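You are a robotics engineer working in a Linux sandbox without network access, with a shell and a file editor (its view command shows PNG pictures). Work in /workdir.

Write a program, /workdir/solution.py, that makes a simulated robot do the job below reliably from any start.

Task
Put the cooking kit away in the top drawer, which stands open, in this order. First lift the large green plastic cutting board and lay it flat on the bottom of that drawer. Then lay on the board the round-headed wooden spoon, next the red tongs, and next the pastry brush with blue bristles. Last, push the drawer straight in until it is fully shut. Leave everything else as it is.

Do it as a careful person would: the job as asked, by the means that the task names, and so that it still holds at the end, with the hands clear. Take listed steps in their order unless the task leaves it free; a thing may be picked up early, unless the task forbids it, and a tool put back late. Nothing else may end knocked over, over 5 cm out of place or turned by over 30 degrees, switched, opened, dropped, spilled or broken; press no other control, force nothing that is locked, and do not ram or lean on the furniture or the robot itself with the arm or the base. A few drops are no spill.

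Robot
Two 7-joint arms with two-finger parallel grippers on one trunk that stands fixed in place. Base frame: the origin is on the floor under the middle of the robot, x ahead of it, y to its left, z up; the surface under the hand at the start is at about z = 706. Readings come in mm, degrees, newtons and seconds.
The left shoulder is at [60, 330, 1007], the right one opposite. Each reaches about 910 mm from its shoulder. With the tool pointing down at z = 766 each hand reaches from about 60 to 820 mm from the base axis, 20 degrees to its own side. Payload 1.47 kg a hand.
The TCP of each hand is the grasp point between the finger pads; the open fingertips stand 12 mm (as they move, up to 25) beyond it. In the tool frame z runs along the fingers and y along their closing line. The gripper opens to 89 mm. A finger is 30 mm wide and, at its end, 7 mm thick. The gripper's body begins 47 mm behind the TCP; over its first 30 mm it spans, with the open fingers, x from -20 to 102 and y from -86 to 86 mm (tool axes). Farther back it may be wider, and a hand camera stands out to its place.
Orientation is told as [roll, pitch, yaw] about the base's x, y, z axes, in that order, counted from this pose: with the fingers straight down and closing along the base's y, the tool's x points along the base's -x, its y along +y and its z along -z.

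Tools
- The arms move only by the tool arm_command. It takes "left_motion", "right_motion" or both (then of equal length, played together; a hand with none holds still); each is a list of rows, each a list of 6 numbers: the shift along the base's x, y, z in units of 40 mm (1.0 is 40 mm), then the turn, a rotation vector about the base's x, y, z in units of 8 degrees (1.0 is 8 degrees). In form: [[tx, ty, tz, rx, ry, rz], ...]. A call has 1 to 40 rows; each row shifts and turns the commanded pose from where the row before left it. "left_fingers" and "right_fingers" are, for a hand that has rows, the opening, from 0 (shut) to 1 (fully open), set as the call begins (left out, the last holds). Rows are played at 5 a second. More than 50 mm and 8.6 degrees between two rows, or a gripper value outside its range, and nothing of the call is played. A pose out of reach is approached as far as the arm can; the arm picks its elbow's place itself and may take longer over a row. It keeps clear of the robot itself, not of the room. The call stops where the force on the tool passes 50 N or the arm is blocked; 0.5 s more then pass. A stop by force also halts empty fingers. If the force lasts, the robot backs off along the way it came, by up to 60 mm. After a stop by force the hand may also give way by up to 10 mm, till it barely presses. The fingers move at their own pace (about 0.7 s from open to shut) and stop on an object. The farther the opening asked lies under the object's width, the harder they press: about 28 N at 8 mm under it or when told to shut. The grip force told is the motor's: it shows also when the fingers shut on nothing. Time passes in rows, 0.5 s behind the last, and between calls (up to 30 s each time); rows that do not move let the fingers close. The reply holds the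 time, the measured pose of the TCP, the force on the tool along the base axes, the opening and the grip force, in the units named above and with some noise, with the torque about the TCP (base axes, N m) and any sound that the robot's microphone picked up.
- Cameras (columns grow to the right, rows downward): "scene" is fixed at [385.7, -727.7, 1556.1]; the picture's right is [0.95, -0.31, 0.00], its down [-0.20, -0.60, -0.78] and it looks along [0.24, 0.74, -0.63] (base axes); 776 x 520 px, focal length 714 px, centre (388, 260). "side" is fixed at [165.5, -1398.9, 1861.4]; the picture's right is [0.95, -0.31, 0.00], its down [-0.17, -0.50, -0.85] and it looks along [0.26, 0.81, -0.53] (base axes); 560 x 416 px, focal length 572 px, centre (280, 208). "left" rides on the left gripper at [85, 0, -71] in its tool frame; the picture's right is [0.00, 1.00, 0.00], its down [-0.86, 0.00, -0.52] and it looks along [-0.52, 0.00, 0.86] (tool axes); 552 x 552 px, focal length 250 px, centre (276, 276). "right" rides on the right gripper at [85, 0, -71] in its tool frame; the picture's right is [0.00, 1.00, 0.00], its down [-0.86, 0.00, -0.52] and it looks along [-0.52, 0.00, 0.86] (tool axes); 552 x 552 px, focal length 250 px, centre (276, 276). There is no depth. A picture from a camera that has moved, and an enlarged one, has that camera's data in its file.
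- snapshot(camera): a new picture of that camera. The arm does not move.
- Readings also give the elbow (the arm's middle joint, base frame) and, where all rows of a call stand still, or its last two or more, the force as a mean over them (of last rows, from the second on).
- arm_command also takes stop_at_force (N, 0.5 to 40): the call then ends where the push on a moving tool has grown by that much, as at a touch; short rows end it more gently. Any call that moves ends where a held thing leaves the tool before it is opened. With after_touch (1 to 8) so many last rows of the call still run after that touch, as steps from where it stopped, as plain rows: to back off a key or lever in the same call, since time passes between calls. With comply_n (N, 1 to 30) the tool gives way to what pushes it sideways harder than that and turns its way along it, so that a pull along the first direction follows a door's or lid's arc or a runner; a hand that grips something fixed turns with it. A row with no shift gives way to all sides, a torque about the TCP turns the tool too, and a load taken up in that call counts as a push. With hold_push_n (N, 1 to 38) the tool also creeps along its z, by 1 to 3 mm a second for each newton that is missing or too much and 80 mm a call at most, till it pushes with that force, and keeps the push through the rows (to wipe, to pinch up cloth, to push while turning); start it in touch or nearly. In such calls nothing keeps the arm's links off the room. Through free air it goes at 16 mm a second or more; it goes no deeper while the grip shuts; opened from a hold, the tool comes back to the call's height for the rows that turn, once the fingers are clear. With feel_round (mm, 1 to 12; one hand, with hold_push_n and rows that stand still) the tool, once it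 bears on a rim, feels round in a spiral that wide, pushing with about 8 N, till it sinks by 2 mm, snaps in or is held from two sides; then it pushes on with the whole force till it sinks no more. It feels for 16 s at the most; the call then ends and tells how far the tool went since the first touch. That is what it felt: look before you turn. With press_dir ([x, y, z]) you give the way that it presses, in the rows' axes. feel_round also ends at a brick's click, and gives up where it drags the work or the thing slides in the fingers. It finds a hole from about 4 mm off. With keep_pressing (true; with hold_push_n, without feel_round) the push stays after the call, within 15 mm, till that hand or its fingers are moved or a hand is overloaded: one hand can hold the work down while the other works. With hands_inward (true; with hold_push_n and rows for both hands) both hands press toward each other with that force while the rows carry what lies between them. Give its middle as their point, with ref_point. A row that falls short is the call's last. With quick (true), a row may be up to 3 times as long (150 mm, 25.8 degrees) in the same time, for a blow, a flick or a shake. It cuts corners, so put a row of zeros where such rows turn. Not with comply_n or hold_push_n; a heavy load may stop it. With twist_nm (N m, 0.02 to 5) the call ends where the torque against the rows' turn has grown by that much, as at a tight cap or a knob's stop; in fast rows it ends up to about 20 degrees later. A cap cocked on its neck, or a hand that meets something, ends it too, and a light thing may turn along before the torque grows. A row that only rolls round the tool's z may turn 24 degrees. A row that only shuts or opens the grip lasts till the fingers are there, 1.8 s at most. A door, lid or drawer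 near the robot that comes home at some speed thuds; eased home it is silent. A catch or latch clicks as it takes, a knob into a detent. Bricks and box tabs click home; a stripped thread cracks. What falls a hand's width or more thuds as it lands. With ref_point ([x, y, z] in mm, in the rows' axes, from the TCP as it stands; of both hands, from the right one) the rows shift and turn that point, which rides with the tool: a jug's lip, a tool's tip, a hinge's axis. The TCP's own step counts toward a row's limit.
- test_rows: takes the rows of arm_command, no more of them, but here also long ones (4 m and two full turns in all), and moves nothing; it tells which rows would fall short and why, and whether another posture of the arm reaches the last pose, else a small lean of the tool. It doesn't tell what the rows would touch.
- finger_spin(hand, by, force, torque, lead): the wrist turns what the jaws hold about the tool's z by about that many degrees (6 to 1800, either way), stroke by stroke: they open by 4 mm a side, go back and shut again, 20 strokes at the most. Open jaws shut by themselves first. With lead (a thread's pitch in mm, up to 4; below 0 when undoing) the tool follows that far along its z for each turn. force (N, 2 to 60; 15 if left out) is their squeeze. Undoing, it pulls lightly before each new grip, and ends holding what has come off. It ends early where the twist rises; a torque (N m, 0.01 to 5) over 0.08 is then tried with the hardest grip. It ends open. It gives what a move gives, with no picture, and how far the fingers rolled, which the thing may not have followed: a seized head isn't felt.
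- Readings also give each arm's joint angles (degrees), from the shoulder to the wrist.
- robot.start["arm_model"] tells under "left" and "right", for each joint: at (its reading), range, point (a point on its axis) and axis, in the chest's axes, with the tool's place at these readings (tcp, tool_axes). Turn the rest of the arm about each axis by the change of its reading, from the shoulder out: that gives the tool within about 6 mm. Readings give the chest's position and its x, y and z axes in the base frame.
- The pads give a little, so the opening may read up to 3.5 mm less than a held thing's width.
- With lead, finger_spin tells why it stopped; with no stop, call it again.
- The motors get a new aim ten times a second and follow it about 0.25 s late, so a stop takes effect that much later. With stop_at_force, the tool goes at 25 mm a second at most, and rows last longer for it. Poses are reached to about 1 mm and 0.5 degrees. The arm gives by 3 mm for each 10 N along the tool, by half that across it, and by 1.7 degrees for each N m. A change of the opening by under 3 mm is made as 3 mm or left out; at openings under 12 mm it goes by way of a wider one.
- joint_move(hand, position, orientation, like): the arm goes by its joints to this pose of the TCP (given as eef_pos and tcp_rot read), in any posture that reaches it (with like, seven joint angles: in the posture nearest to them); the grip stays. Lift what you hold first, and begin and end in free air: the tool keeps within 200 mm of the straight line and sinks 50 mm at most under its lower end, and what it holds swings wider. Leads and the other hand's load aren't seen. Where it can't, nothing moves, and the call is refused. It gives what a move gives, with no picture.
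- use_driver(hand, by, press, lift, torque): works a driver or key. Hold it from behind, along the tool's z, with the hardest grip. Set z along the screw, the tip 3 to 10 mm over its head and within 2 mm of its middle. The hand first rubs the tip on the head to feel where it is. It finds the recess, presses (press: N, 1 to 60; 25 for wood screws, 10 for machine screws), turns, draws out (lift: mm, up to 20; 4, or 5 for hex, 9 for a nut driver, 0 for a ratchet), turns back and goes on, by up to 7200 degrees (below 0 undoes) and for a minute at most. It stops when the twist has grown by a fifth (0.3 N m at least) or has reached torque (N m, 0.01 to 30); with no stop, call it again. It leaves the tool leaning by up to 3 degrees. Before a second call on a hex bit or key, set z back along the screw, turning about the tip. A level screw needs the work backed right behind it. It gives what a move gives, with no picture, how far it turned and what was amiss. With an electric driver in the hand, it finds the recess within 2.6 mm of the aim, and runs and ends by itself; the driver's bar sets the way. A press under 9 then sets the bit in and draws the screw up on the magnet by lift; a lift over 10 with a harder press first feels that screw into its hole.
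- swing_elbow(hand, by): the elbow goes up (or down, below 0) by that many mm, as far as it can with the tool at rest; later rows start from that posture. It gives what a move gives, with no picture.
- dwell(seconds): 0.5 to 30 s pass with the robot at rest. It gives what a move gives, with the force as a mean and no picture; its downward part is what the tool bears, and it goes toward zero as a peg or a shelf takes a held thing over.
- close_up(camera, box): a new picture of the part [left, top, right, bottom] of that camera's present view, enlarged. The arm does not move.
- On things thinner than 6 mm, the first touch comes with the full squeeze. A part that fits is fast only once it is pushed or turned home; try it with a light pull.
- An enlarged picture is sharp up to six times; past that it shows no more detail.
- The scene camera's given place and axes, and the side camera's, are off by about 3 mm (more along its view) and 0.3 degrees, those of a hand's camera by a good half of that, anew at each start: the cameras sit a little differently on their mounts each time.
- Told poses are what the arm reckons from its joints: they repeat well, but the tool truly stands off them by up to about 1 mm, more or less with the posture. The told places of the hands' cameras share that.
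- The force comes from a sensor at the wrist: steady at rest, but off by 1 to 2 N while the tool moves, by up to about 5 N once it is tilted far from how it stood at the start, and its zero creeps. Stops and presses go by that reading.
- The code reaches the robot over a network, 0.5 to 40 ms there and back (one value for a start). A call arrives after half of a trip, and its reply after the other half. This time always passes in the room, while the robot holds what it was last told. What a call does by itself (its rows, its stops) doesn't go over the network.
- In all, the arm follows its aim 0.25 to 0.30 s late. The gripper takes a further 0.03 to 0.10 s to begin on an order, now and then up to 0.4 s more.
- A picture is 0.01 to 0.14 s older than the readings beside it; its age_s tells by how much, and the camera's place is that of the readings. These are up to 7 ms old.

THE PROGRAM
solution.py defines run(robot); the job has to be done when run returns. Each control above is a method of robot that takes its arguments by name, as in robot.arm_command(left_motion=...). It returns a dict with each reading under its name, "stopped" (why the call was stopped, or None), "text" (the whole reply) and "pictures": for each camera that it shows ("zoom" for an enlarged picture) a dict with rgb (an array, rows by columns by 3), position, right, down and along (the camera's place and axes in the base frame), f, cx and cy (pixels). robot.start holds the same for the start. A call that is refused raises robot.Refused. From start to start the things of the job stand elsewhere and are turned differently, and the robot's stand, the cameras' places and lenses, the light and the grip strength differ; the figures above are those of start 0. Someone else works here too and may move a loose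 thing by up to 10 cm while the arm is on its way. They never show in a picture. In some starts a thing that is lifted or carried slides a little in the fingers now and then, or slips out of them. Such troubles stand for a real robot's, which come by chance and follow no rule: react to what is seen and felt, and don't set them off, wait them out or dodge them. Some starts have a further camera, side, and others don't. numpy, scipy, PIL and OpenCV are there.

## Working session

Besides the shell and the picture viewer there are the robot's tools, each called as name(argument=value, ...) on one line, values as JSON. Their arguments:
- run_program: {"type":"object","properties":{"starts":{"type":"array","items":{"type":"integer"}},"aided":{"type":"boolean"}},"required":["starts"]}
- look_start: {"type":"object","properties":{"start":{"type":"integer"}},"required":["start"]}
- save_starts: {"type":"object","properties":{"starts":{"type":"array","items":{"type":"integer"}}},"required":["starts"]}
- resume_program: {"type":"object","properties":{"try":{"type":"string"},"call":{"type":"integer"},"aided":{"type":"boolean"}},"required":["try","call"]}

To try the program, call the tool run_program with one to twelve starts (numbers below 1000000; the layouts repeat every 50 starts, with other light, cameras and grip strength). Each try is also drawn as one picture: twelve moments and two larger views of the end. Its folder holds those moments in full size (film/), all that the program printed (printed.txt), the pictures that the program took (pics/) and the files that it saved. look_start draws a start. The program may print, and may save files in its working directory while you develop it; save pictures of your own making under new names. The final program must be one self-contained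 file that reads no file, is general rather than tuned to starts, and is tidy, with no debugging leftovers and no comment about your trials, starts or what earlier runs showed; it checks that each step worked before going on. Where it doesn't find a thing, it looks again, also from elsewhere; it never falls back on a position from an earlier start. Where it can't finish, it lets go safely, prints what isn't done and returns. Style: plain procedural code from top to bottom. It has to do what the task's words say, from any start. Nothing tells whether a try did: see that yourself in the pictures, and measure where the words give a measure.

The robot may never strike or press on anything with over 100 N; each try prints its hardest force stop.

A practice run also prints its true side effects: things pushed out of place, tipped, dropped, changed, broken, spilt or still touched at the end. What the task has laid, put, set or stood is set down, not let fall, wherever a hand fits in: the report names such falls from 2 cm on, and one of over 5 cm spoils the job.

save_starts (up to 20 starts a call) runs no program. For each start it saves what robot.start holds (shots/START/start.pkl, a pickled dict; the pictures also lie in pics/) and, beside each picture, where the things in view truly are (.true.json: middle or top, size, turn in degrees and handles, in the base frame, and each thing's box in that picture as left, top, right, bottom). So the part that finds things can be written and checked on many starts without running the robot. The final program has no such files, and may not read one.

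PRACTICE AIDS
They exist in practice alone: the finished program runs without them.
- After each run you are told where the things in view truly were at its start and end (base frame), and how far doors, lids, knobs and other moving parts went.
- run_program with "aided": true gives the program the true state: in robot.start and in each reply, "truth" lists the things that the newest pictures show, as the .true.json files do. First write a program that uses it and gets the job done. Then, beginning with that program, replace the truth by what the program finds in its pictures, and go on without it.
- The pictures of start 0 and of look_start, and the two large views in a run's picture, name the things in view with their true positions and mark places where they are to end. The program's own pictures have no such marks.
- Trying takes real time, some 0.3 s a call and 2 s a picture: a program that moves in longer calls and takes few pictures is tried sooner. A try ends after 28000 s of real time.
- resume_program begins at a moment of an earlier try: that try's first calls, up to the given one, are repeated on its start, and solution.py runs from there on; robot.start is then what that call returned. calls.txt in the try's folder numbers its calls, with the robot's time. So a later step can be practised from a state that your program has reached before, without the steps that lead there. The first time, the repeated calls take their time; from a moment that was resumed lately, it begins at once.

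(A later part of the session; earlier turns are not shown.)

```bash
cd /workdir; ls; wc -l src/*.py; cat mk; ls runs | tail -5
```

```text
dev
mk
pics
runs
shots
solution.py
src
start0
v
  101 src/00_head.py
  131 src/10_see.py
  155 src/20_things.py
  232 src/30_plan.py
  154 src/40_move.py
  210 src/50_steps.py
  198 src/60_utensils.py
  187 src/65_fetch.py
   84 src/70_run.py
 1452 total
#!/bin/bash
cd /workdir; cat src/*.py > dev/sol.py
if [ "$1" = final ]; then cp dev/sol.py solution.py; else cat dev/sol.py dev/shim.py $1 > solution.py; fi
python3 -c "import ast;ast.parse(open('/workdir/solution.py').read())"; wc -l solution.py
041_start3
041_start6
041_start9
042_start9
043_start21
```

```bash
cd /workdir; cat src/00_head.py src/10_see.py
```

```text
"""Put the cutting board, spoon, tongs and brush away in the open drawer, and shut it.

Lengths are mm, angles degrees. All planning is done in the room frame: its origin is on the floor under
the counter's edge, on the drawer's centre line; u runs into the cabinet, v to the left and z up.
"""
import functools
import itertools

import cv2
import numpy as np
from scipy.ndimage import map_coordinates
from scipy.optimize import minimize
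from scipy.spatial.distance import cdist
from scipy.spatial.transform import Rotation

HANDS = ("left", "right")
UP = np.array([0.0, 0.0, 1.0])
FINGERS_DOWN = np.diag([-1.0, 1.0, -1.0])
FULL_OPEN = 88.8
CAMERA_AT, CAMERA_ALONG = np.array([85.0, 0.0, -71.0]), np.array([-0.52, 0.0, 0.86])
WRIST_BEHIND, WRIST_REACH, TCP_REACH, ELBOW_STRAIGHT = 247.0, 725.0, 912.0, 26.0
CLEAR_Z = 1060.0

# The furniture's sizes. The drawer's own are counted along u from the outer face of its front panel.
COUNTER_Z, COUNTER_UNDER_Z, COUNTER_END_V = 850.0, 820.0, 300.0
BOTTOM_Z, RIM_Z, PANEL_Z = 705.5, 786.0, 816.0
PANEL_THICK, INSIDE_FRONT, INSIDE_BACK = 18.0, 30.0, 536.0
INSIDE_HALF, OUTSIDE_HALF, PANEL_HALF = 253.0, 265.5, 297.0
HANDLE_OUT, SHUT_U = 50.0, 11.0

# Boxes (low corner, high corner) that the arms keep out of: the sink's rack, dishes and tap, the cups,
# the soap and the two walls.
KEEP_OUT = (((42, -2000, 0), (2000, -365, 862)), ((74, -2000, 0), (2000, -375, 958)),
            ((240, -2000, 0), (2000, -510, 1310)), ((212, -400, 0), (416, -266, 975)),
            ((455, -48, 0), (2000, 48, 1030)), ((580, -2000, 0), (2000, 2000, 2000)),
            ((-2000, 815, 0), (2000, 2000, 2000)))

# The board, and the pile of cloths on a trivet that it rests on.
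BOARD_LONG, BOARD_WIDE, BOARD_THICK = 380.0, 260.0, 11.0
PILE_HALF, CLOTHS_Z, PILE_Z = np.array([103.0, 95.0]), 870.0, 912.0

# The jaws' opening before and after they hold the board; how far the TCP stands in from the board's edge for the first
# nip and for the full grip; and how far the board is drawn out over the pile between the two.
BOARD_OPEN, BOARD_LET_GO = 30.0, 58.0
BOARD_NIP, BOARD_BITE, BOARD_DRAW = -9.0, 42.0, 56.0

# For each utensil: from where to where along it the jaws can take it and where best, and its line across the board.
UTENSILS = ("spoon", "tongs", "brush")
GRIP_RANGE = {"spoon": (-140, 100, 40), "tongs": (-130, 125, -25), "brush": (-95, 85, 10)}
SLOT = {"spoon": 52.0, "tongs": -26.0, "brush": -98.0}

# The share of its outline by which each thing counts as seen.
WELL_SEEN = {"board": 0.4, "spoon": 0.56, "tongs": 0.5, "brush": 0.56}

STEPS = {"room": "find the drawer", "board": "lay the board in the drawer", "spoon": "lay the spoon on the board",
         "tongs": "lay the tongs on the board", "brush": "lay the brush on the board",
         "check": "see that all lies in its place", "drawer": "shut the drawer"}
ATTEMPTS = 12

# Hue and saturation of each colour, in the plane of log(red / green) and log(blue / green).
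COLOURS = {"red": (-3.0, 0.8), "wood": (-58.0, 0.45), "green": (-133.0, 0.5), "blue": (114.0, 0.42)}

# Each thing's coloured parts as it lies, x toward its head: colour, z from and to, spine of (x, y, half width).
SHAPES = {
    "board": [("green", 1, 11, [(-190, 0, 120), (-180, 0, 130), (180, 0, 130), (190, 0, 120)])],
    "spoon": [("wood", 5, 9, [(-150, 0, 6), (66, 0, 6), (72, 0, 13), (86, 0, 20), (108, 0, 24), (130, 0, 21),
                              (143, 0, 13), (150, 0, 4)])],
    "tongs": [("red", low, 30 - low, [(x, side * y, half) for x, y, half in spine]) for side in (-1, 1)
              for low, spine in ((8, [(-138, 3, 3), (-112, 4, 4)]), (8, [(-100, 7, 3), (42, 23.5, 3)]),
                                 (6, [(84, 28, 2.5), (138, 33, 2.5)]))],
    "brush": [("wood", 4, 7, [(-103, 0, 5), (-95, 0, 9), (-30, 0, 8.5), (41, 0, 12.5)]),
              ("blue", 5, 10, [(41, 0, 18), (100, 0, 18)])],
}


def turn(axis, angle):
    return Rotation.from_euler(axis, angle, degrees=True).as_matrix()


def heading(angle):
    return np.array([np.cos(np.radians(angle)), np.sin(np.radians(angle)), 0.0])


def bearing(vectors):
    return np.degrees(np.arctan2(vectors[..., 1], vectors[..., 0]))


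def wrap(angle, period=360.0):
    return (angle + period / 2) % period - period / 2



def pose_at(position, axes):
    pose = np.eye(4)
    pose[:3, :3], pose[:3, 3] = axes, position
    return pose


def carried(poses, points):
    """Points of a posed frame in the room, for each pose."""
    return points @ np.swapaxes(poses[..., :3, :3], -1, -2) + poses[..., None, :3, 3]

# ---------------------------------------------------------------- pictures

def in_frame(picture, origin, axes):
    """The picture with its camera's place told in another frame."""
    moved = dict(picture, position=(np.array(picture["position"], float) - origin) @ axes)
    for key in ("right", "down", "along"):
        moved[key] = np.array(picture[key], float) @ axes
    return moved


def camera_matrix(picture):
    """Maps an offset from the camera to homogeneous array indices (column, row)."""
    along = np.asarray(picture["along"])
    return np.array([picture["f"] * np.asarray(picture["right"]) + (picture["cx"] - 0.5) * along,
                     picture["f"] * np.asarray(picture["down"]) + (picture["cy"] - 0.5) * along, along])


def project(picture, points):
    seen = (points - picture["position"]) @ camera_matrix(picture).T
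    return seen[..., :2] / np.maximum(seen[..., 2:], 1e-3)


def sample(picture, layer, points):
    """A layer of the picture at these points of the room; NaN where the picture doesn't show them."""
    pixel = project(picture, points)
    return map_coordinates(layer, [pixel[..., 1], pixel[..., 0]], order=1, cval=np.nan)


def plan_view(picture, layer, corner, row_step, column_step, shape):
    """A layer of the picture laid onto a plane's grid; NaN where the picture doesn't show it."""
    mapping = camera_matrix(picture) @ np.column_stack([column_step, row_step, corner - picture["position"]])
    view = cv2.warpPerspective(layer, mapping, shape[::-1], flags=cv2.INTER_LINEAR | cv2.WARP_INVERSE_MAP,
                               borderValue=np.nan)
    rows, columns = np.ogrid[:shape[0], :shape[1]]
    view[mapping[2, 0] * columns + mapping[2, 1] * rows + mapping[2, 2] < 20] = np.nan
    return view


def brightness(picture):
    grey = cv2.cvtColor(np.ascontiguousarray(picture["rgb"]), cv2.COLOR_RGB2GRAY).astype(np.float32)
    return np.log(cv2.GaussianBlur(grey, (0, 0), 0.7) + 25)


# ---------------------------------------------------------------- finding the drawer

def drawer_edges(length):
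    """The drawer's upper edges as (start, end, normal), with this much of its box in view."""
    edges = [((u, -PANEL_HALF, PANEL_Z), (u, PANEL_HALF, PANEL_Z), (1, 0, 0)) for u in (0, PANEL_THICK)]
    edges.append(((INSIDE_FRONT, -INSIDE_HALF, RIM_Z), (INSIDE_FRONT, INSIDE_HALF, RIM_Z), (1, 0, 0)))
    for side in (-1, 1):
        edges.append(((0, side * PANEL_HALF, PANEL_Z), (PANEL_THICK, side * PANEL_HALF, PANEL_Z), (0, 1, 0)))
        for v in (INSIDE_HALF, OUTSIDE_HALF):
            edges.append(((INSIDE_FRONT, side * v, RIM_Z), (length, side * v, RIM_Z), (0, 1, 0)))
    return np.array(edges, float)


def edge_points(edges, spacing):
    counts = [int(np.linalg.norm(end - start) / spacing) + 2 for start, end, _ in edges]
    points = np.vstack([np.linspace(start, end, n) for (start, end, _), n in zip(edges, counts)])
    return points, np.repeat(edges[:, 2], counts, axis=0)


def edge_strength(pictures, greys, points, normals, reach):
    """How plainly, from 0 to 1, the pictures show a step in brightness across these points."""
    total = 0.0
    for picture, grey in zip(pictures, greys):
        step = sample(picture, grey, points + reach * normals) - sample(picture, grey, points - reach * normals)
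        total = total + np.tanh(np.abs(np.nan_to_num(step)) / 0.2).mean(axis=-1)
    return total / len(pictures)


def drawer_guesses(pictures, greys, count):
    """The likeliest places (x, y, yaw) of the front panel's middle, from a sweep over the floor ahead."""
    cell, size = 5.0, 320
    guesses = []
    for yaw in np.arange(-80.0, 81.0, 1.5):
        axes = turn("z", yaw)
        corner = np.array([400.0, 0.0, 0.0]) - axes @ np.array([1.0, 1.0, 0.0]) * cell * size / 2
        steps = {}
        for z in (RIM_Z, PANEL_Z):
            views = [plan_view(p, g, corner + z * UP, axes[:, 0] * cell, axes[:, 1] * cell, (size, size))
                     for p, g in zip(pictures, greys)]
            slopes = np.tanh(np.abs(np.nan_to_num(np.gradient(np.array(views), axis=(1, 2)))) / 0.1)
            steps[z] = (slopes[0] - slopes[1]).sum(axis=0)
        score = np.zeros((size, size), np.float32)
        for start, end, normal in drawer_edges(350.0):
            extent = np.maximum(np.round((end - start)[:2] / cell), 1).astype(int)
            sums = cv2.boxFilter(steps[start[2]], -1, (int(extent[1]), int(extent[0])), normalize=False)
            shift = np.round((start + end)[:2] / 2 / cell).astype(int)
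            score += (normal[0] - normal[1]) * np.roll(sums, -shift, axis=(0, 1))
        row, column = np.unravel_index(score.argmax(), score.shape)
        guesses.append((score.max(), *(corner + axes @ np.array([row, column, 0]) * cell)[:2], yaw))
    return [guess[1:] for guess in sorted(guesses, reverse=True)[:count]]


def climb(score, start, steps):
    """The nearest maximum of score, and its value."""
    start = np.array(start, float)
    simplex = np.vstack([start, start + np.diag(steps)])
    best = minimize(lambda x: -score(x), start, method="Nelder-Mead",
                    options={"initial_simplex": simplex, "xatol": 0.05, "fatol": 1e-4, "maxfev": 250})
    return best.x, -best.fun


def find_room(pictures):
    """The room frame's origin and yaw and the front panel's u, or None if the drawer isn't plain to see."""
    greys = [brightness(picture) for picture in pictures]
    points, normals = edge_points(drawer_edges(350.0), 8.0)

    def fit(place, reach=2.5):
        axes = turn("z", place[2])
        return edge_strength(pictures, greys, points @ axes.T + [place[0], place[1], 0], normals @ axes.T, reach)

    fits = [climb(lambda x: fit(x, 4.0), guess, [5, 5, 1]) for guess in drawer_guesses(pictures, greys, 4)]
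    place = max(fits, key=lambda f: f[1])[0]
    for way in (0, 90):
        guesses = [place + shift * heading(place[2] + way) for shift in np.arange(-24.0, 25.0, 6.0)]
        place, strength = max((climb(fit, guess, [2, 2, 0.3]) for guess in guesses), key=lambda f: f[1])
    aside = np.mean([fit(place + [*shift, 0]) for shift in itertools.product((-37, 37), repeat=2)])
    axes, panel = turn("z", place[2]), np.array([place[0], place[1], 0.0])

    outs = np.arange(300.0, 520.0)
    edges = np.array([((0, -INSIDE_HALF, z), (0, COUNTER_END_V, z), (1, 0, 0)) for z in (COUNTER_Z, COUNTER_UNDER_Z)])
    line, across = edge_points(edges, 8.0)
    lines = (line + outs[:, None, None] * np.array([1.0, 0, 0])) @ axes.T + panel
    counter = edge_strength(pictures, greys, lines, across @ axes.T, 2.5)
    if strength < aside + 0.12 or counter.max() < np.median(counter) + 0.15:
        return None
    out = outs[counter.argmax()]
    return panel + out * axes[:, 0], place[2], -out
```

```bash
cd /workdir; cat src/20_things.py src/30_plan.py
```

```text
# ---------------------------------------------------------------- finding the board and the utensils

def colour_layers(picture, on_hand):
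    """For each colour, how much each pixel is of it (0 to 1); NaN where a hand hides its camera's view."""
    rgb = cv2.GaussianBlur(picture["rgb"].astype(np.float32), (0, 0), 0.6)
    logs = np.log(rgb + 12)
    tint = logs[..., 0] - logs[..., 1] + 1j * (logs[..., 2] - logs[..., 1])
    light = np.where(rgb.max(axis=2) < 252, rgb.min(axis=2), 0)
    white = tint[light >= np.percentile(light, 80)]
    tint -= np.median(white.real) + 1j * np.median(white.imag)
    below = ((np.arange(len(rgb)) - picture["cy"]) / picture["f"])[:, None]
    dark = (below > 0) & (rgb.max(axis=2) < 55) & (np.abs(tint) < 0.25)
    hidden = on_hand & ((below > 0.72) | (cv2.dilate(dark.astype(np.uint8), np.ones((3, 3))) > 0))
    layers = {}
    for colour, (hue, saturation) in COLOURS.items():
        off_hue = wrap(np.angle(tint, deg=True) - hue)
        layer = np.clip(2.5 * np.abs(tint) / saturation - 0.75, 0, 1) * np.exp(-(off_hue / 35) ** 4)
        layers[colour] = np.where(hidden, np.nan, layer).astype(np.float32)
    return layers


def into_drawer(picture, panel):
    """The picture with NaN in its colour layers wherever the counter or the drawer's walls hide the drawer's inside."""
    rows, columns = np.indices(picture["rgb"].shape[:2])
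    rays = np.dstack([columns, rows, np.ones_like(rows)]) @ np.linalg.inv(camera_matrix(picture)).T
    slopes = np.moveaxis(rays[..., :2], -1, 0) / np.maximum(-rays[..., 2], 1e-3)
    top, under, front, rim = (picture["position"][:2, None, None] + slopes * max(picture["position"][2] - z, 0)
                              for z in (COUNTER_Z, COUNTER_UNDER_Z, PANEL_Z, RIM_Z))
    shown = ((np.maximum(top[0], under[0]) < -8) & (front[0] > panel + PANEL_THICK + 5)
             & (rim[0] > panel + INSIDE_FRONT + 5) & (np.abs(rim[1]) < INSIDE_HALF - 5))
    return dict(picture, layers={colour: np.where(shown, layer, np.nan) for colour, layer in picture["layers"].items()})


@functools.cache
def stencil(name):
    """For each colour of a thing: points outside, just inside and deep inside its outline, and their weights."""
    parts = {}
    for colour, low, high, spine in SHAPES[name]:
        x, y, half = np.array(spine, float).T
        corners = np.concatenate([x + 1j * (y - half), (x + 1j * (y + half))[::-1]])
        for start, end in zip(corners, np.roll(corners, -1)):
            count = int(abs(end - start) / 6) + 1
            steps = -1j * (end - start) / abs(end - start) * np.array([4, -2, -max(0.6 * half.min(), 2)])
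            for share, z in itertools.product((np.arange(count) + 0.5) / count, (low, high)):
                points = [(point.real, point.imag, z) for point in start + share * (end - start) + steps]
                parts.setdefault(colour, []).append((points, abs(end - start) / count))
    total = sum(length for part in parts.values() for _, length in part)
    return {colour: (np.stack([points for points, _ in part], axis=1), np.array([length for _, length in part]) / total)
            for colour, part in parts.items()}


@functools.cache
def outline(name):
    """Points round a thing's top and underside, in its own frame."""
    return np.vstack([points[1] for points, _ in stencil(name).values()])[::3]


def frame_of(place):
    """The frame of a thing at a place: u, v and z of its underside's middle, its yaw, and the slope along u of its bed."""
    return pose_at(place[:3], turn("zy", [place[3], -place[4]]))


def placed(points, place):
    """Points of a thing's own frame, for the thing lying at this place."""
    return carried(frame_of(place), points)


def lying(z, along, v, yaw, slope=0.0):
    """A place on the plane that has the height z at the counter's edge and rises at this slope."""
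    run, rise, _ = along * heading(slope)
    return np.array([run, v, z + rise, yaw, slope])


def stencil_colours(pictures, name, place):
    """What each picture shows under the stencil of a thing at this place: outside, inside, deep inside; the weights."""
    parts = stencil(name)
    shown = [[sample(picture, picture["layers"][colour], placed(points, place)) for picture in pictures]
             for colour, (points, _) in parts.items()]
    return *np.concatenate(shown, axis=2).swapaxes(0, 1), np.concatenate([weights for _, weights in parts.values()])


def agreement(pictures, name, place, power=-2):
    """How well the pictures bear out a thing at this place; each counts by this power of its camera's distance."""
    outside, inside, deep, weights = stencil_colours(pictures, name, place)
    trust = np.array([np.linalg.norm(picture["position"] - place[:3]) ** power for picture in pictures])
    return trust @ (np.nan_to_num(inside - outside) + np.nan_to_num(deep - 1) / 4) @ weights / trust.sum()


def share_seen(pictures, name, place):
    """The share of the outline of a thing at this place that some picture shows; little if one colour is missing."""
    outside, inside, _, weights = stencil_colours(pictures, name, place)
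    shown = np.clip(2 * np.nan_to_num(inside - outside), 0, 1).max(axis=0)
    first = len(next(iter(stencil(name).values()))[1])
    return min(shown @ weights, 3 * shown[:first].mean(), 3 * shown[first % len(shown):].mean())


def unpropped(name, place):
    """By how much a leaning thing misses having its foot down in the drawer and its head up at the counter's edge."""
    if not place[4]:
        return 0.0
    heights = placed(outline(name), place)[:, 2]
    return max(abs(heights.min() - BOTTOM_Z - 14) - 12, 0) + max(COUNTER_UNDER_Z - heights.max(), 0)


def sweep(name, pictures, z, slope, low, high):
    """The likeliest (along, v, yaw) of a thing lying on a plane with its middle between low and high."""
    cell, margin = 4.0, 60
    plane = frame_of(lying(z, 0, 0, 0, slope))
    corner = carried(plane, np.array([[low[0] - margin * cell, low[1] - margin * cell, outline(name)[:, 2].mean()]]))[0]
    shape = tuple(int(n) + 2 * margin for n in np.subtract(high, low) / cell)
    views = {}
    for colour in stencil(name):
        plans = [plan_view(p, p["layers"][colour], corner, *(cell * plane[:3, :2].T), shape) for p in pictures]
        views[colour] = cv2.GaussianBlur(np.nan_to_num(np.array(plans) - 0.3).sum(axis=0), (0, 0), 0.8)
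    peaks = []
    for yaw in np.arange(-180.0, 180.0, 4.0):
        score = 0.0
        for colour, (points, weights) in stencil(name).items():
            kernel = np.zeros((2 * margin + 1,) * 2, np.float32)
            cells = np.round(points @ turn("z", yaw).T / cell).astype(int) + margin
            np.add.at(kernel, (cells[..., 0], cells[..., 1]), np.outer([-1, 1, 1], weights))
            score = score + cv2.matchTemplate(views[colour], kernel, cv2.TM_CCORR)
        row, column = np.unravel_index(score.argmax(), score.shape)
        peaks.append((score.max(), low[0] + row * cell, low[1] + column * cell, yaw))
    tops = [peak for i, peak in enumerate(peaks) if peak[0] >= max(peaks[i - 1][0], peaks[(i + 1) % len(peaks)][0])]
    return [peak[1:] for peak in sorted(tops, reverse=True)[:3]]


def fit_on_bed(name, last, pictures, z, slope, low, high):
    """The likeliest place of a thing on one bed, or None where it comes to lie outside the bed's bounds."""
    def score(numbers):
        place = lying(z, *numbers)
        return agreement(pictures, name, place) - unpropped(name, place) / 250

    guesses = [[*guess, slope] for guess in sweep(name, pictures, z, slope, low, high)]
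    if last is not None and abs(last[4] - slope) < 8 and (slope or last[2] == z):
        guesses.append([last[0] / heading(last[4])[0], last[1], last[3], last[4]])
    free = 4 if slope else 3
    best = max((climb(score, guess[:free], [4, 4, 2, 2][:free]) for guess in guesses), key=lambda fit: fit[1])[0]
    place = lying(z, *best)
    within = unpropped(name, place) < 25 if slope else (best[:2] > low).all() and (best[:2] < high).all()
    return place if within else None


def fit_thing(name, beds, last):
    """The place of a thing on one of the beds (pictures, z, slope, low, high), and the share of it that is seen."""
    fits = [(-np.inf, None, 0.0)]
    for pictures, *bed in beds:
        place = fit_on_bed(name, last, pictures, *bed)
        if place is not None:
            share = share_seen(pictures, name, place)
            fits.append((share + agreement(pictures, name, place, 0) - 0.1 * bool(place[4]), place, share))
    return max(fits, key=lambda fit: fit[0])[1:]


# ---------------------------------------------------------------- poses of the tool

def shifted(pose, by):
    return pose_at(pose[:3, 3] + by, pose[:3, :3])


def leaning(yaw, tilt, roll=0.0):
    """Tool axes with the fingers tilted from straight down toward yaw, and the camera ahead of and above them."""
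    return turn("z", yaw) @ turn("x", roll) @ turn("y", -tilt) @ turn("z", 180) @ FINGERS_DOWN


def spin_between(start, end):
    return Rotation.from_matrix(end[..., :3, :3] @ np.swapaxes(start[..., :3, :3], -1, -2)).as_rotvec()


def between(start, end, share):
    pose = start + share * (end - start)
    pose[..., :3, :3] = Rotation.from_rotvec(share * spin_between(start, end)).as_matrix() @ start[..., :3, :3]
    return pose


def gap_between(start, end):
    """The distance and the angle between poses."""
    return (np.linalg.norm(end[..., :3, 3] - start[..., :3, 3], axis=-1),
            np.degrees(np.linalg.norm(spin_between(start, end), axis=-1)))


def tip_reach(opening):
    """How far the fingertips stand beyond the TCP."""
    return np.sqrt(55.0 ** 2 - (opening / 2 - 8.9) ** 2) - 30


# ---------------------------------------------------------------- the arms

def arm_in_room(start, hand, origin, axes):
    model = start["arm_model"][hand]
    chest_axes = np.array(start["chest axes"]) @ axes
    chest = (np.array(start["chest position"]) - origin) @ axes
    joint_axes = np.array(model["axis"]) @ chest_axes
    points = np.array(model["point"]) @ chest_axes + chest
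    tool = Rotation.from_matrix((np.array(model["tool_axes"]) @ chest_axes).T).as_matrix()
    return {"at": np.array(model["at"]), "range": np.array(model["range"]), "points": points, "shoulder": points[0],
            "axes": joint_axes / np.linalg.norm(joint_axes, axis=1, keepdims=True), "ahead": chest_axes[0],
            "tool": pose_at(np.array(model["tcp"]) @ chest_axes + chest, tool)}


def arm_at(arm, angles):
    """For each row of joint angles: a point on each joint's axis, those axes, and the tool's pose."""
    moved = np.tile(np.eye(4), (len(angles), 1, 1))
    points, axes = np.empty((2, len(angles), 7, 3))
    for joint, (point, axis) in enumerate(zip(arm["points"], arm["axes"])):
        points[:, joint] = moved[:, :3, :3] @ point + moved[:, :3, 3]
        axes[:, joint] = moved[:, :3, :3] @ axis
        step = Rotation.from_rotvec(np.outer(angles[:, joint] - arm["at"][joint], axis), degrees=True).as_matrix()
        moved[:, :3, :3] = moved[:, :3, :3] @ step
        moved[:, :3, 3] = points[:, joint] - moved[:, :3, :3] @ point
    return points, axes, moved @ arm["tool"]


def settle(arm, angles, targets, rounds):
    """Joint angles that bring the tool to the targets with the least change, as the arm's own control does."""
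    for _ in range(rounds):
        points, axes, tools = arm_at(arm, angles)
        miss = np.hstack([(targets - tools)[:, :3, 3] / 400, spin_between(tools, targets)])
        rates = np.concatenate([np.cross(axes, tools[:, None, :3, 3] - points) / 400, axes], axis=2)
        step = (rates @ np.linalg.solve(np.swapaxes(rates, 1, 2) @ rates + 3e-4 * np.eye(6), miss[..., None]))[..., 0]
        angles = angles + np.degrees(step) / np.maximum(np.abs(step).max(axis=1, keepdims=True) / 0.5, 1)
    return angles


def postures(arm, targets):
    """For each target, a few different sets of joint angles that may reach it."""
    kinds = np.array([(-swivel, 15, swivel, 95, *wrist, 0) for swivel in (-40, 0, 40)
                      for wrist in ((-75, 50), (75, 50), (0, -35))], float)
    targets = np.repeat(targets, len(kinds), axis=0)
    angles = np.resize(kinds, (len(targets), 7))
    wrists = targets[:, :3, 3] - WRIST_BEHIND * targets[:, :3, 2] - arm["shoulder"]
    mirror = arm["axes"][0, 2]
    angles[:, 0] += mirror * wrap(bearing(wrists) - bearing(arm["ahead"]))
    rest = np.swapaxes(arm_at(arm, angles)[2][:, :3, :3], 1, 2) @ targets[:, :3, :3]
    angles[:, 6] = mirror * np.degrees(np.arctan2(rest[:, 1, 0] - rest[:, 0, 1], rest[:, 0, 0] + rest[:, 1, 1]))
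    angles = wrap(settle(arm, angles, targets, 14))
    return angles.reshape(-1, len(kinds), 7)


@functools.cache
def hand_balls(opening):
    """Balls (x, y, z, radius) in the tool's frame that fill the gripper; the first twelve are its fingers."""
    tip = tip_reach(opening)
    finger = [(x, 3.5, tip - back, 5) for x in (-10, 10) for back in (5, 19)] + [(0, 6, tip - 36, 11), (0, 18, tip - 54, 13)]
    balls = [(x, side * (opening / 2 + y), z, r) for x, y, z, r in finger + [(0, 30, tip - 72, 13)] for side in (-1, 1)]
    balls += [(0, side * 25, z, 30) for side in (-1, 1) for z in (-80, -120)]
    return np.array(balls + [(0, 0, -170, 46), (0, 0, -210, 46), (0, 0, -250, 50), (-35, 0, -105, 24),
                             (-35, 0, -135, 24), (90, 0, -85, 28), (55, 0, -125, 22)])


def link_balls(points):
    """Balls that fill the arm from above its shoulder to its wrist."""
    elbow, wrist = points[:, 3], points[:, 5]
    centres = [(points[:, 0] + points[:, 2]) / 2, points[:, 2], elbow, (2 * elbow + wrist) / 3, (elbow + 2 * wrist) / 3,
               wrist, points[:, 6]]
    return np.stack(centres, axis=1), np.array([62, 62, 62, 58, 52, 55, 52])


def box_clearance(points, boxes):
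    """Each point's distance from the nearest of the boxes (low corner, high corner); below 0 inside one."""
    nearest = np.full(points.shape[:-1], np.inf)
    coordinates = np.ascontiguousarray(np.moveaxis(points, -1, 0))
    for low, high in boxes:
        outside = [np.maximum(a - c, c - b) for c, a, b in zip(coordinates, low, high)]
        distance = np.sqrt(sum(np.maximum(o, 0) ** 2 for o in outside)) + np.minimum(np.maximum.reduce(outside), 0)
        nearest = np.minimum(nearest, distance)
    return nearest


def ball_clearance(points, balls):
    return (cdist(points.reshape(-1, 3), balls[:, :3]) - balls[:, 3]).min(axis=1).reshape(points.shape[:-1])


# ---------------------------------------------------------------- planning

def pile_boxes(job):
    """The cloths, and as two crossed boxes the round trivet that their corners overhang."""
    parts = ((PILE_HALF + 3, CLOTHS_Z), (PILE_HALF * [1, 0.68], RIM_Z), (PILE_HALF * [0.63, 1], RIM_Z))
    return [((*(job["pile"] - half), z), (*(job["pile"] + half), PILE_Z)) for half, z in parts if "pile" in job]


def counter_boxes(job):
    """The counter, the walls and whatever stands on the counter, with a margin round all but its top."""
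    return [((-6, -2000, COUNTER_UNDER_Z - 6), (2000, COUNTER_END_V, COUNTER_Z - 1)),
            ((SHUT_U - 6, -2000, 0), (2000, -PANEL_HALF, COUNTER_UNDER_Z)), *KEEP_OUT, *pile_boxes(job)]


def drawer_boxes(job):
    """The open drawer, with a margin round all but its bottom."""
    u, margin = job["panel"], 6
    boxes = [((u - margin, -PANEL_HALF - margin, 0), (u + PANEL_THICK + margin, PANEL_HALF + margin, PANEL_Z + margin)),
             ((u - HANDLE_OUT, -OUTSIDE_HALF, 0), (u + INSIDE_FRONT + margin, OUTSIDE_HALF, RIM_Z + margin)),
             ((u, -OUTSIDE_HALF, 0), (u + INSIDE_BACK, OUTSIDE_HALF, BOTTOM_Z - 1))]
    for low, high in ((-OUTSIDE_HALF, -INSIDE_HALF), (INSIDE_HALF, OUTSIDE_HALF)):
        boxes.append(((u, low - margin, 0), (u + INSIDE_BACK, high + margin, RIM_Z + margin)))
    return boxes


def parking(job, hand):
    """A plan that holds the hand high up before its own shoulder, with its camera over the room ahead."""
    arm, side = job["arms"][hand], 1 if hand == "left" else -1
    yaw = bearing(arm["ahead"])
    pose = pose_at(arm["shoulder"] + turn("z", yaw) @ [270, side * 60, 230], leaning(yaw - side * 10, 35))
    posture = settle(arm, np.array([[-10.0, -55, -8, 125, 8, 78, -25]]), pose[None], 14)[0]
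    return {"hand": hand, "course": [pose], "posture": posture}


def body_balls(job, hand):
    """The columns that the arms stand on, and the other arm, parked."""
    balls = [(*arm["shoulder"][:2], z, 75) for arm in job["arms"].values() for z in range(760, 1050, 70)]
    other = HANDS[hand == "left"]
    points, _, tools = arm_at(job["arms"][other], parking(job, other)["posture"][None])
    centres, radii = link_balls(points)
    gripper = hand_balls(FULL_OPEN)
    return np.vstack([balls, np.column_stack([centres[0], radii + 30]),
                      np.column_stack([carried(tools[0], gripper[:, :3]), gripper[:, 3] + 30])])


def strain(job, hand, angles, targets, grippers, boxes, body):
    """What it costs to hold these postures; infinite where one misses its target, a joint's range or free space."""
    arm = job["arms"][hand]
    points, _, tools = arm_at(arm, angles)
    distance, angle = gap_between(tools, targets)
    spare = np.minimum(angles - arm["range"][:, 0], arm["range"][:, 1] - angles)
    spare[:, 3] = np.minimum(spare[:, 3], angles[:, 3] - ELBOW_STRAIGHT)
    links, link_radii = link_balls(points)
    centres = np.concatenate([links, carried(tools, grippers[..., :3])], axis=1)
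    radii = np.hstack([np.tile(link_radii, (len(angles), 1)), grippers[..., 3]])
    room = box_clearance(centres, boxes) - radii
    arm_room = np.minimum(room[:, :7].min(axis=1), (ball_clearance(centres, body) - radii)[:, 4:].min(axis=1))
    allowed = (distance < 2) & (angle < 1) & (spare.min(axis=1) > 8) & (room.min(axis=1) > 0) & (arm_room > 0)
    cost = (np.maximum(30 - spare, 0) ** 2).sum(axis=1) / 30 + np.maximum(50 - arm_room, 0) / 2
    wrist_straight = np.maximum(25 - np.abs(angles[:, 5]), 0)
    return np.where(allowed, cost + wrist_straight, np.inf)


def follow(job, hand, options, boxes):
    """Those of one hand's options whose course the arm can follow, each with its best posture to begin in."""
    arm, body = job["arms"][hand], body_balls(job, hand)
    courses = np.array([option["course"] for option in options])
    if "posture" in options[0]:
        begin = settle(arm, np.array([option["posture"] for option in options]), courses[:, 0], 3)[:, None]
    else:
        begin = postures(arm, courses[:, 0])
    owner = np.repeat(np.arange(len(options)), begin.shape[1])
    begin = begin.reshape(-1, 7)
    grippers = np.array([[hand_balls(w) for w in np.broadcast_to(o["opening"], courses.shape[1])] for o in options])
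    alive, angles = np.arange(len(begin)), begin
    worst = strain(job, hand, angles, courses[owner, 0], grippers[owner, 0], boxes, body)
    for leg in range(courses.shape[1] - 1):
        distance, angle = gap_between(courses[:, leg], courses[:, leg + 1])
        for share in np.linspace(0, 1, int(max(distance.max() / 30, angle.max() / 10)) + 2)[1:]:
            alive, angles, worst = (values[np.isfinite(worst)] for values in (alive, angles, worst))
            if not len(alive):
                return []
            targets = between(courses[owner[alive], leg], courses[owner[alive], leg + 1], share)
            before, angles = angles, settle(arm, angles, targets, 3)
            haste = np.maximum(np.abs(angles - before).max(axis=1) - 14, 0)
            gripper = grippers[owner[alive], leg + 1]
            worst = np.maximum(worst, haste + strain(job, hand, angles, targets, gripper, boxes, body))
    worst = worst + np.abs(begin[alive, 2]) / 30
    best = {owner[row]: (cost, row) for cost, row in sorted(zip(worst, alive), reverse=True) if np.isfinite(cost)}
    return [dict(options[i], posture=begin[row], total=options[i]["cost"] + cost) for i, (cost, row) in best.items()]


def within_reach(job, hand, poses):
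    out = poses[..., :3, 3] - job["arms"][hand]["shoulder"]
    wrists = out - WRIST_BEHIND * poses[..., :3, 2]
    return np.linalg.norm(out, axis=-1).max() < TCP_REACH and np.linalg.norm(wrists, axis=-1).max() < WRIST_REACH


def workable(job, options, boxes, wanted=1):
    """Options that can be followed, best first. Each is a hand, a course of poses, the jaws' opening and a cost."""
    options = [option for option in options if within_reach(job, option["hand"], np.array(option["course"]))]
    options.sort(key=lambda option: option["cost"])
    found = []
    for first in range(0, len(options), 80):
        if len(found) >= wanted and found[wanted - 1]["total"] < options[first]["cost"] + 10:
            break
        for hand in HANDS:
            own = [option for option in options[first:first + 80] if option["hand"] == hand]
            found += follow(job, hand, own, boxes) if own else []
        found.sort(key=lambda option: option["total"])
    return found
```

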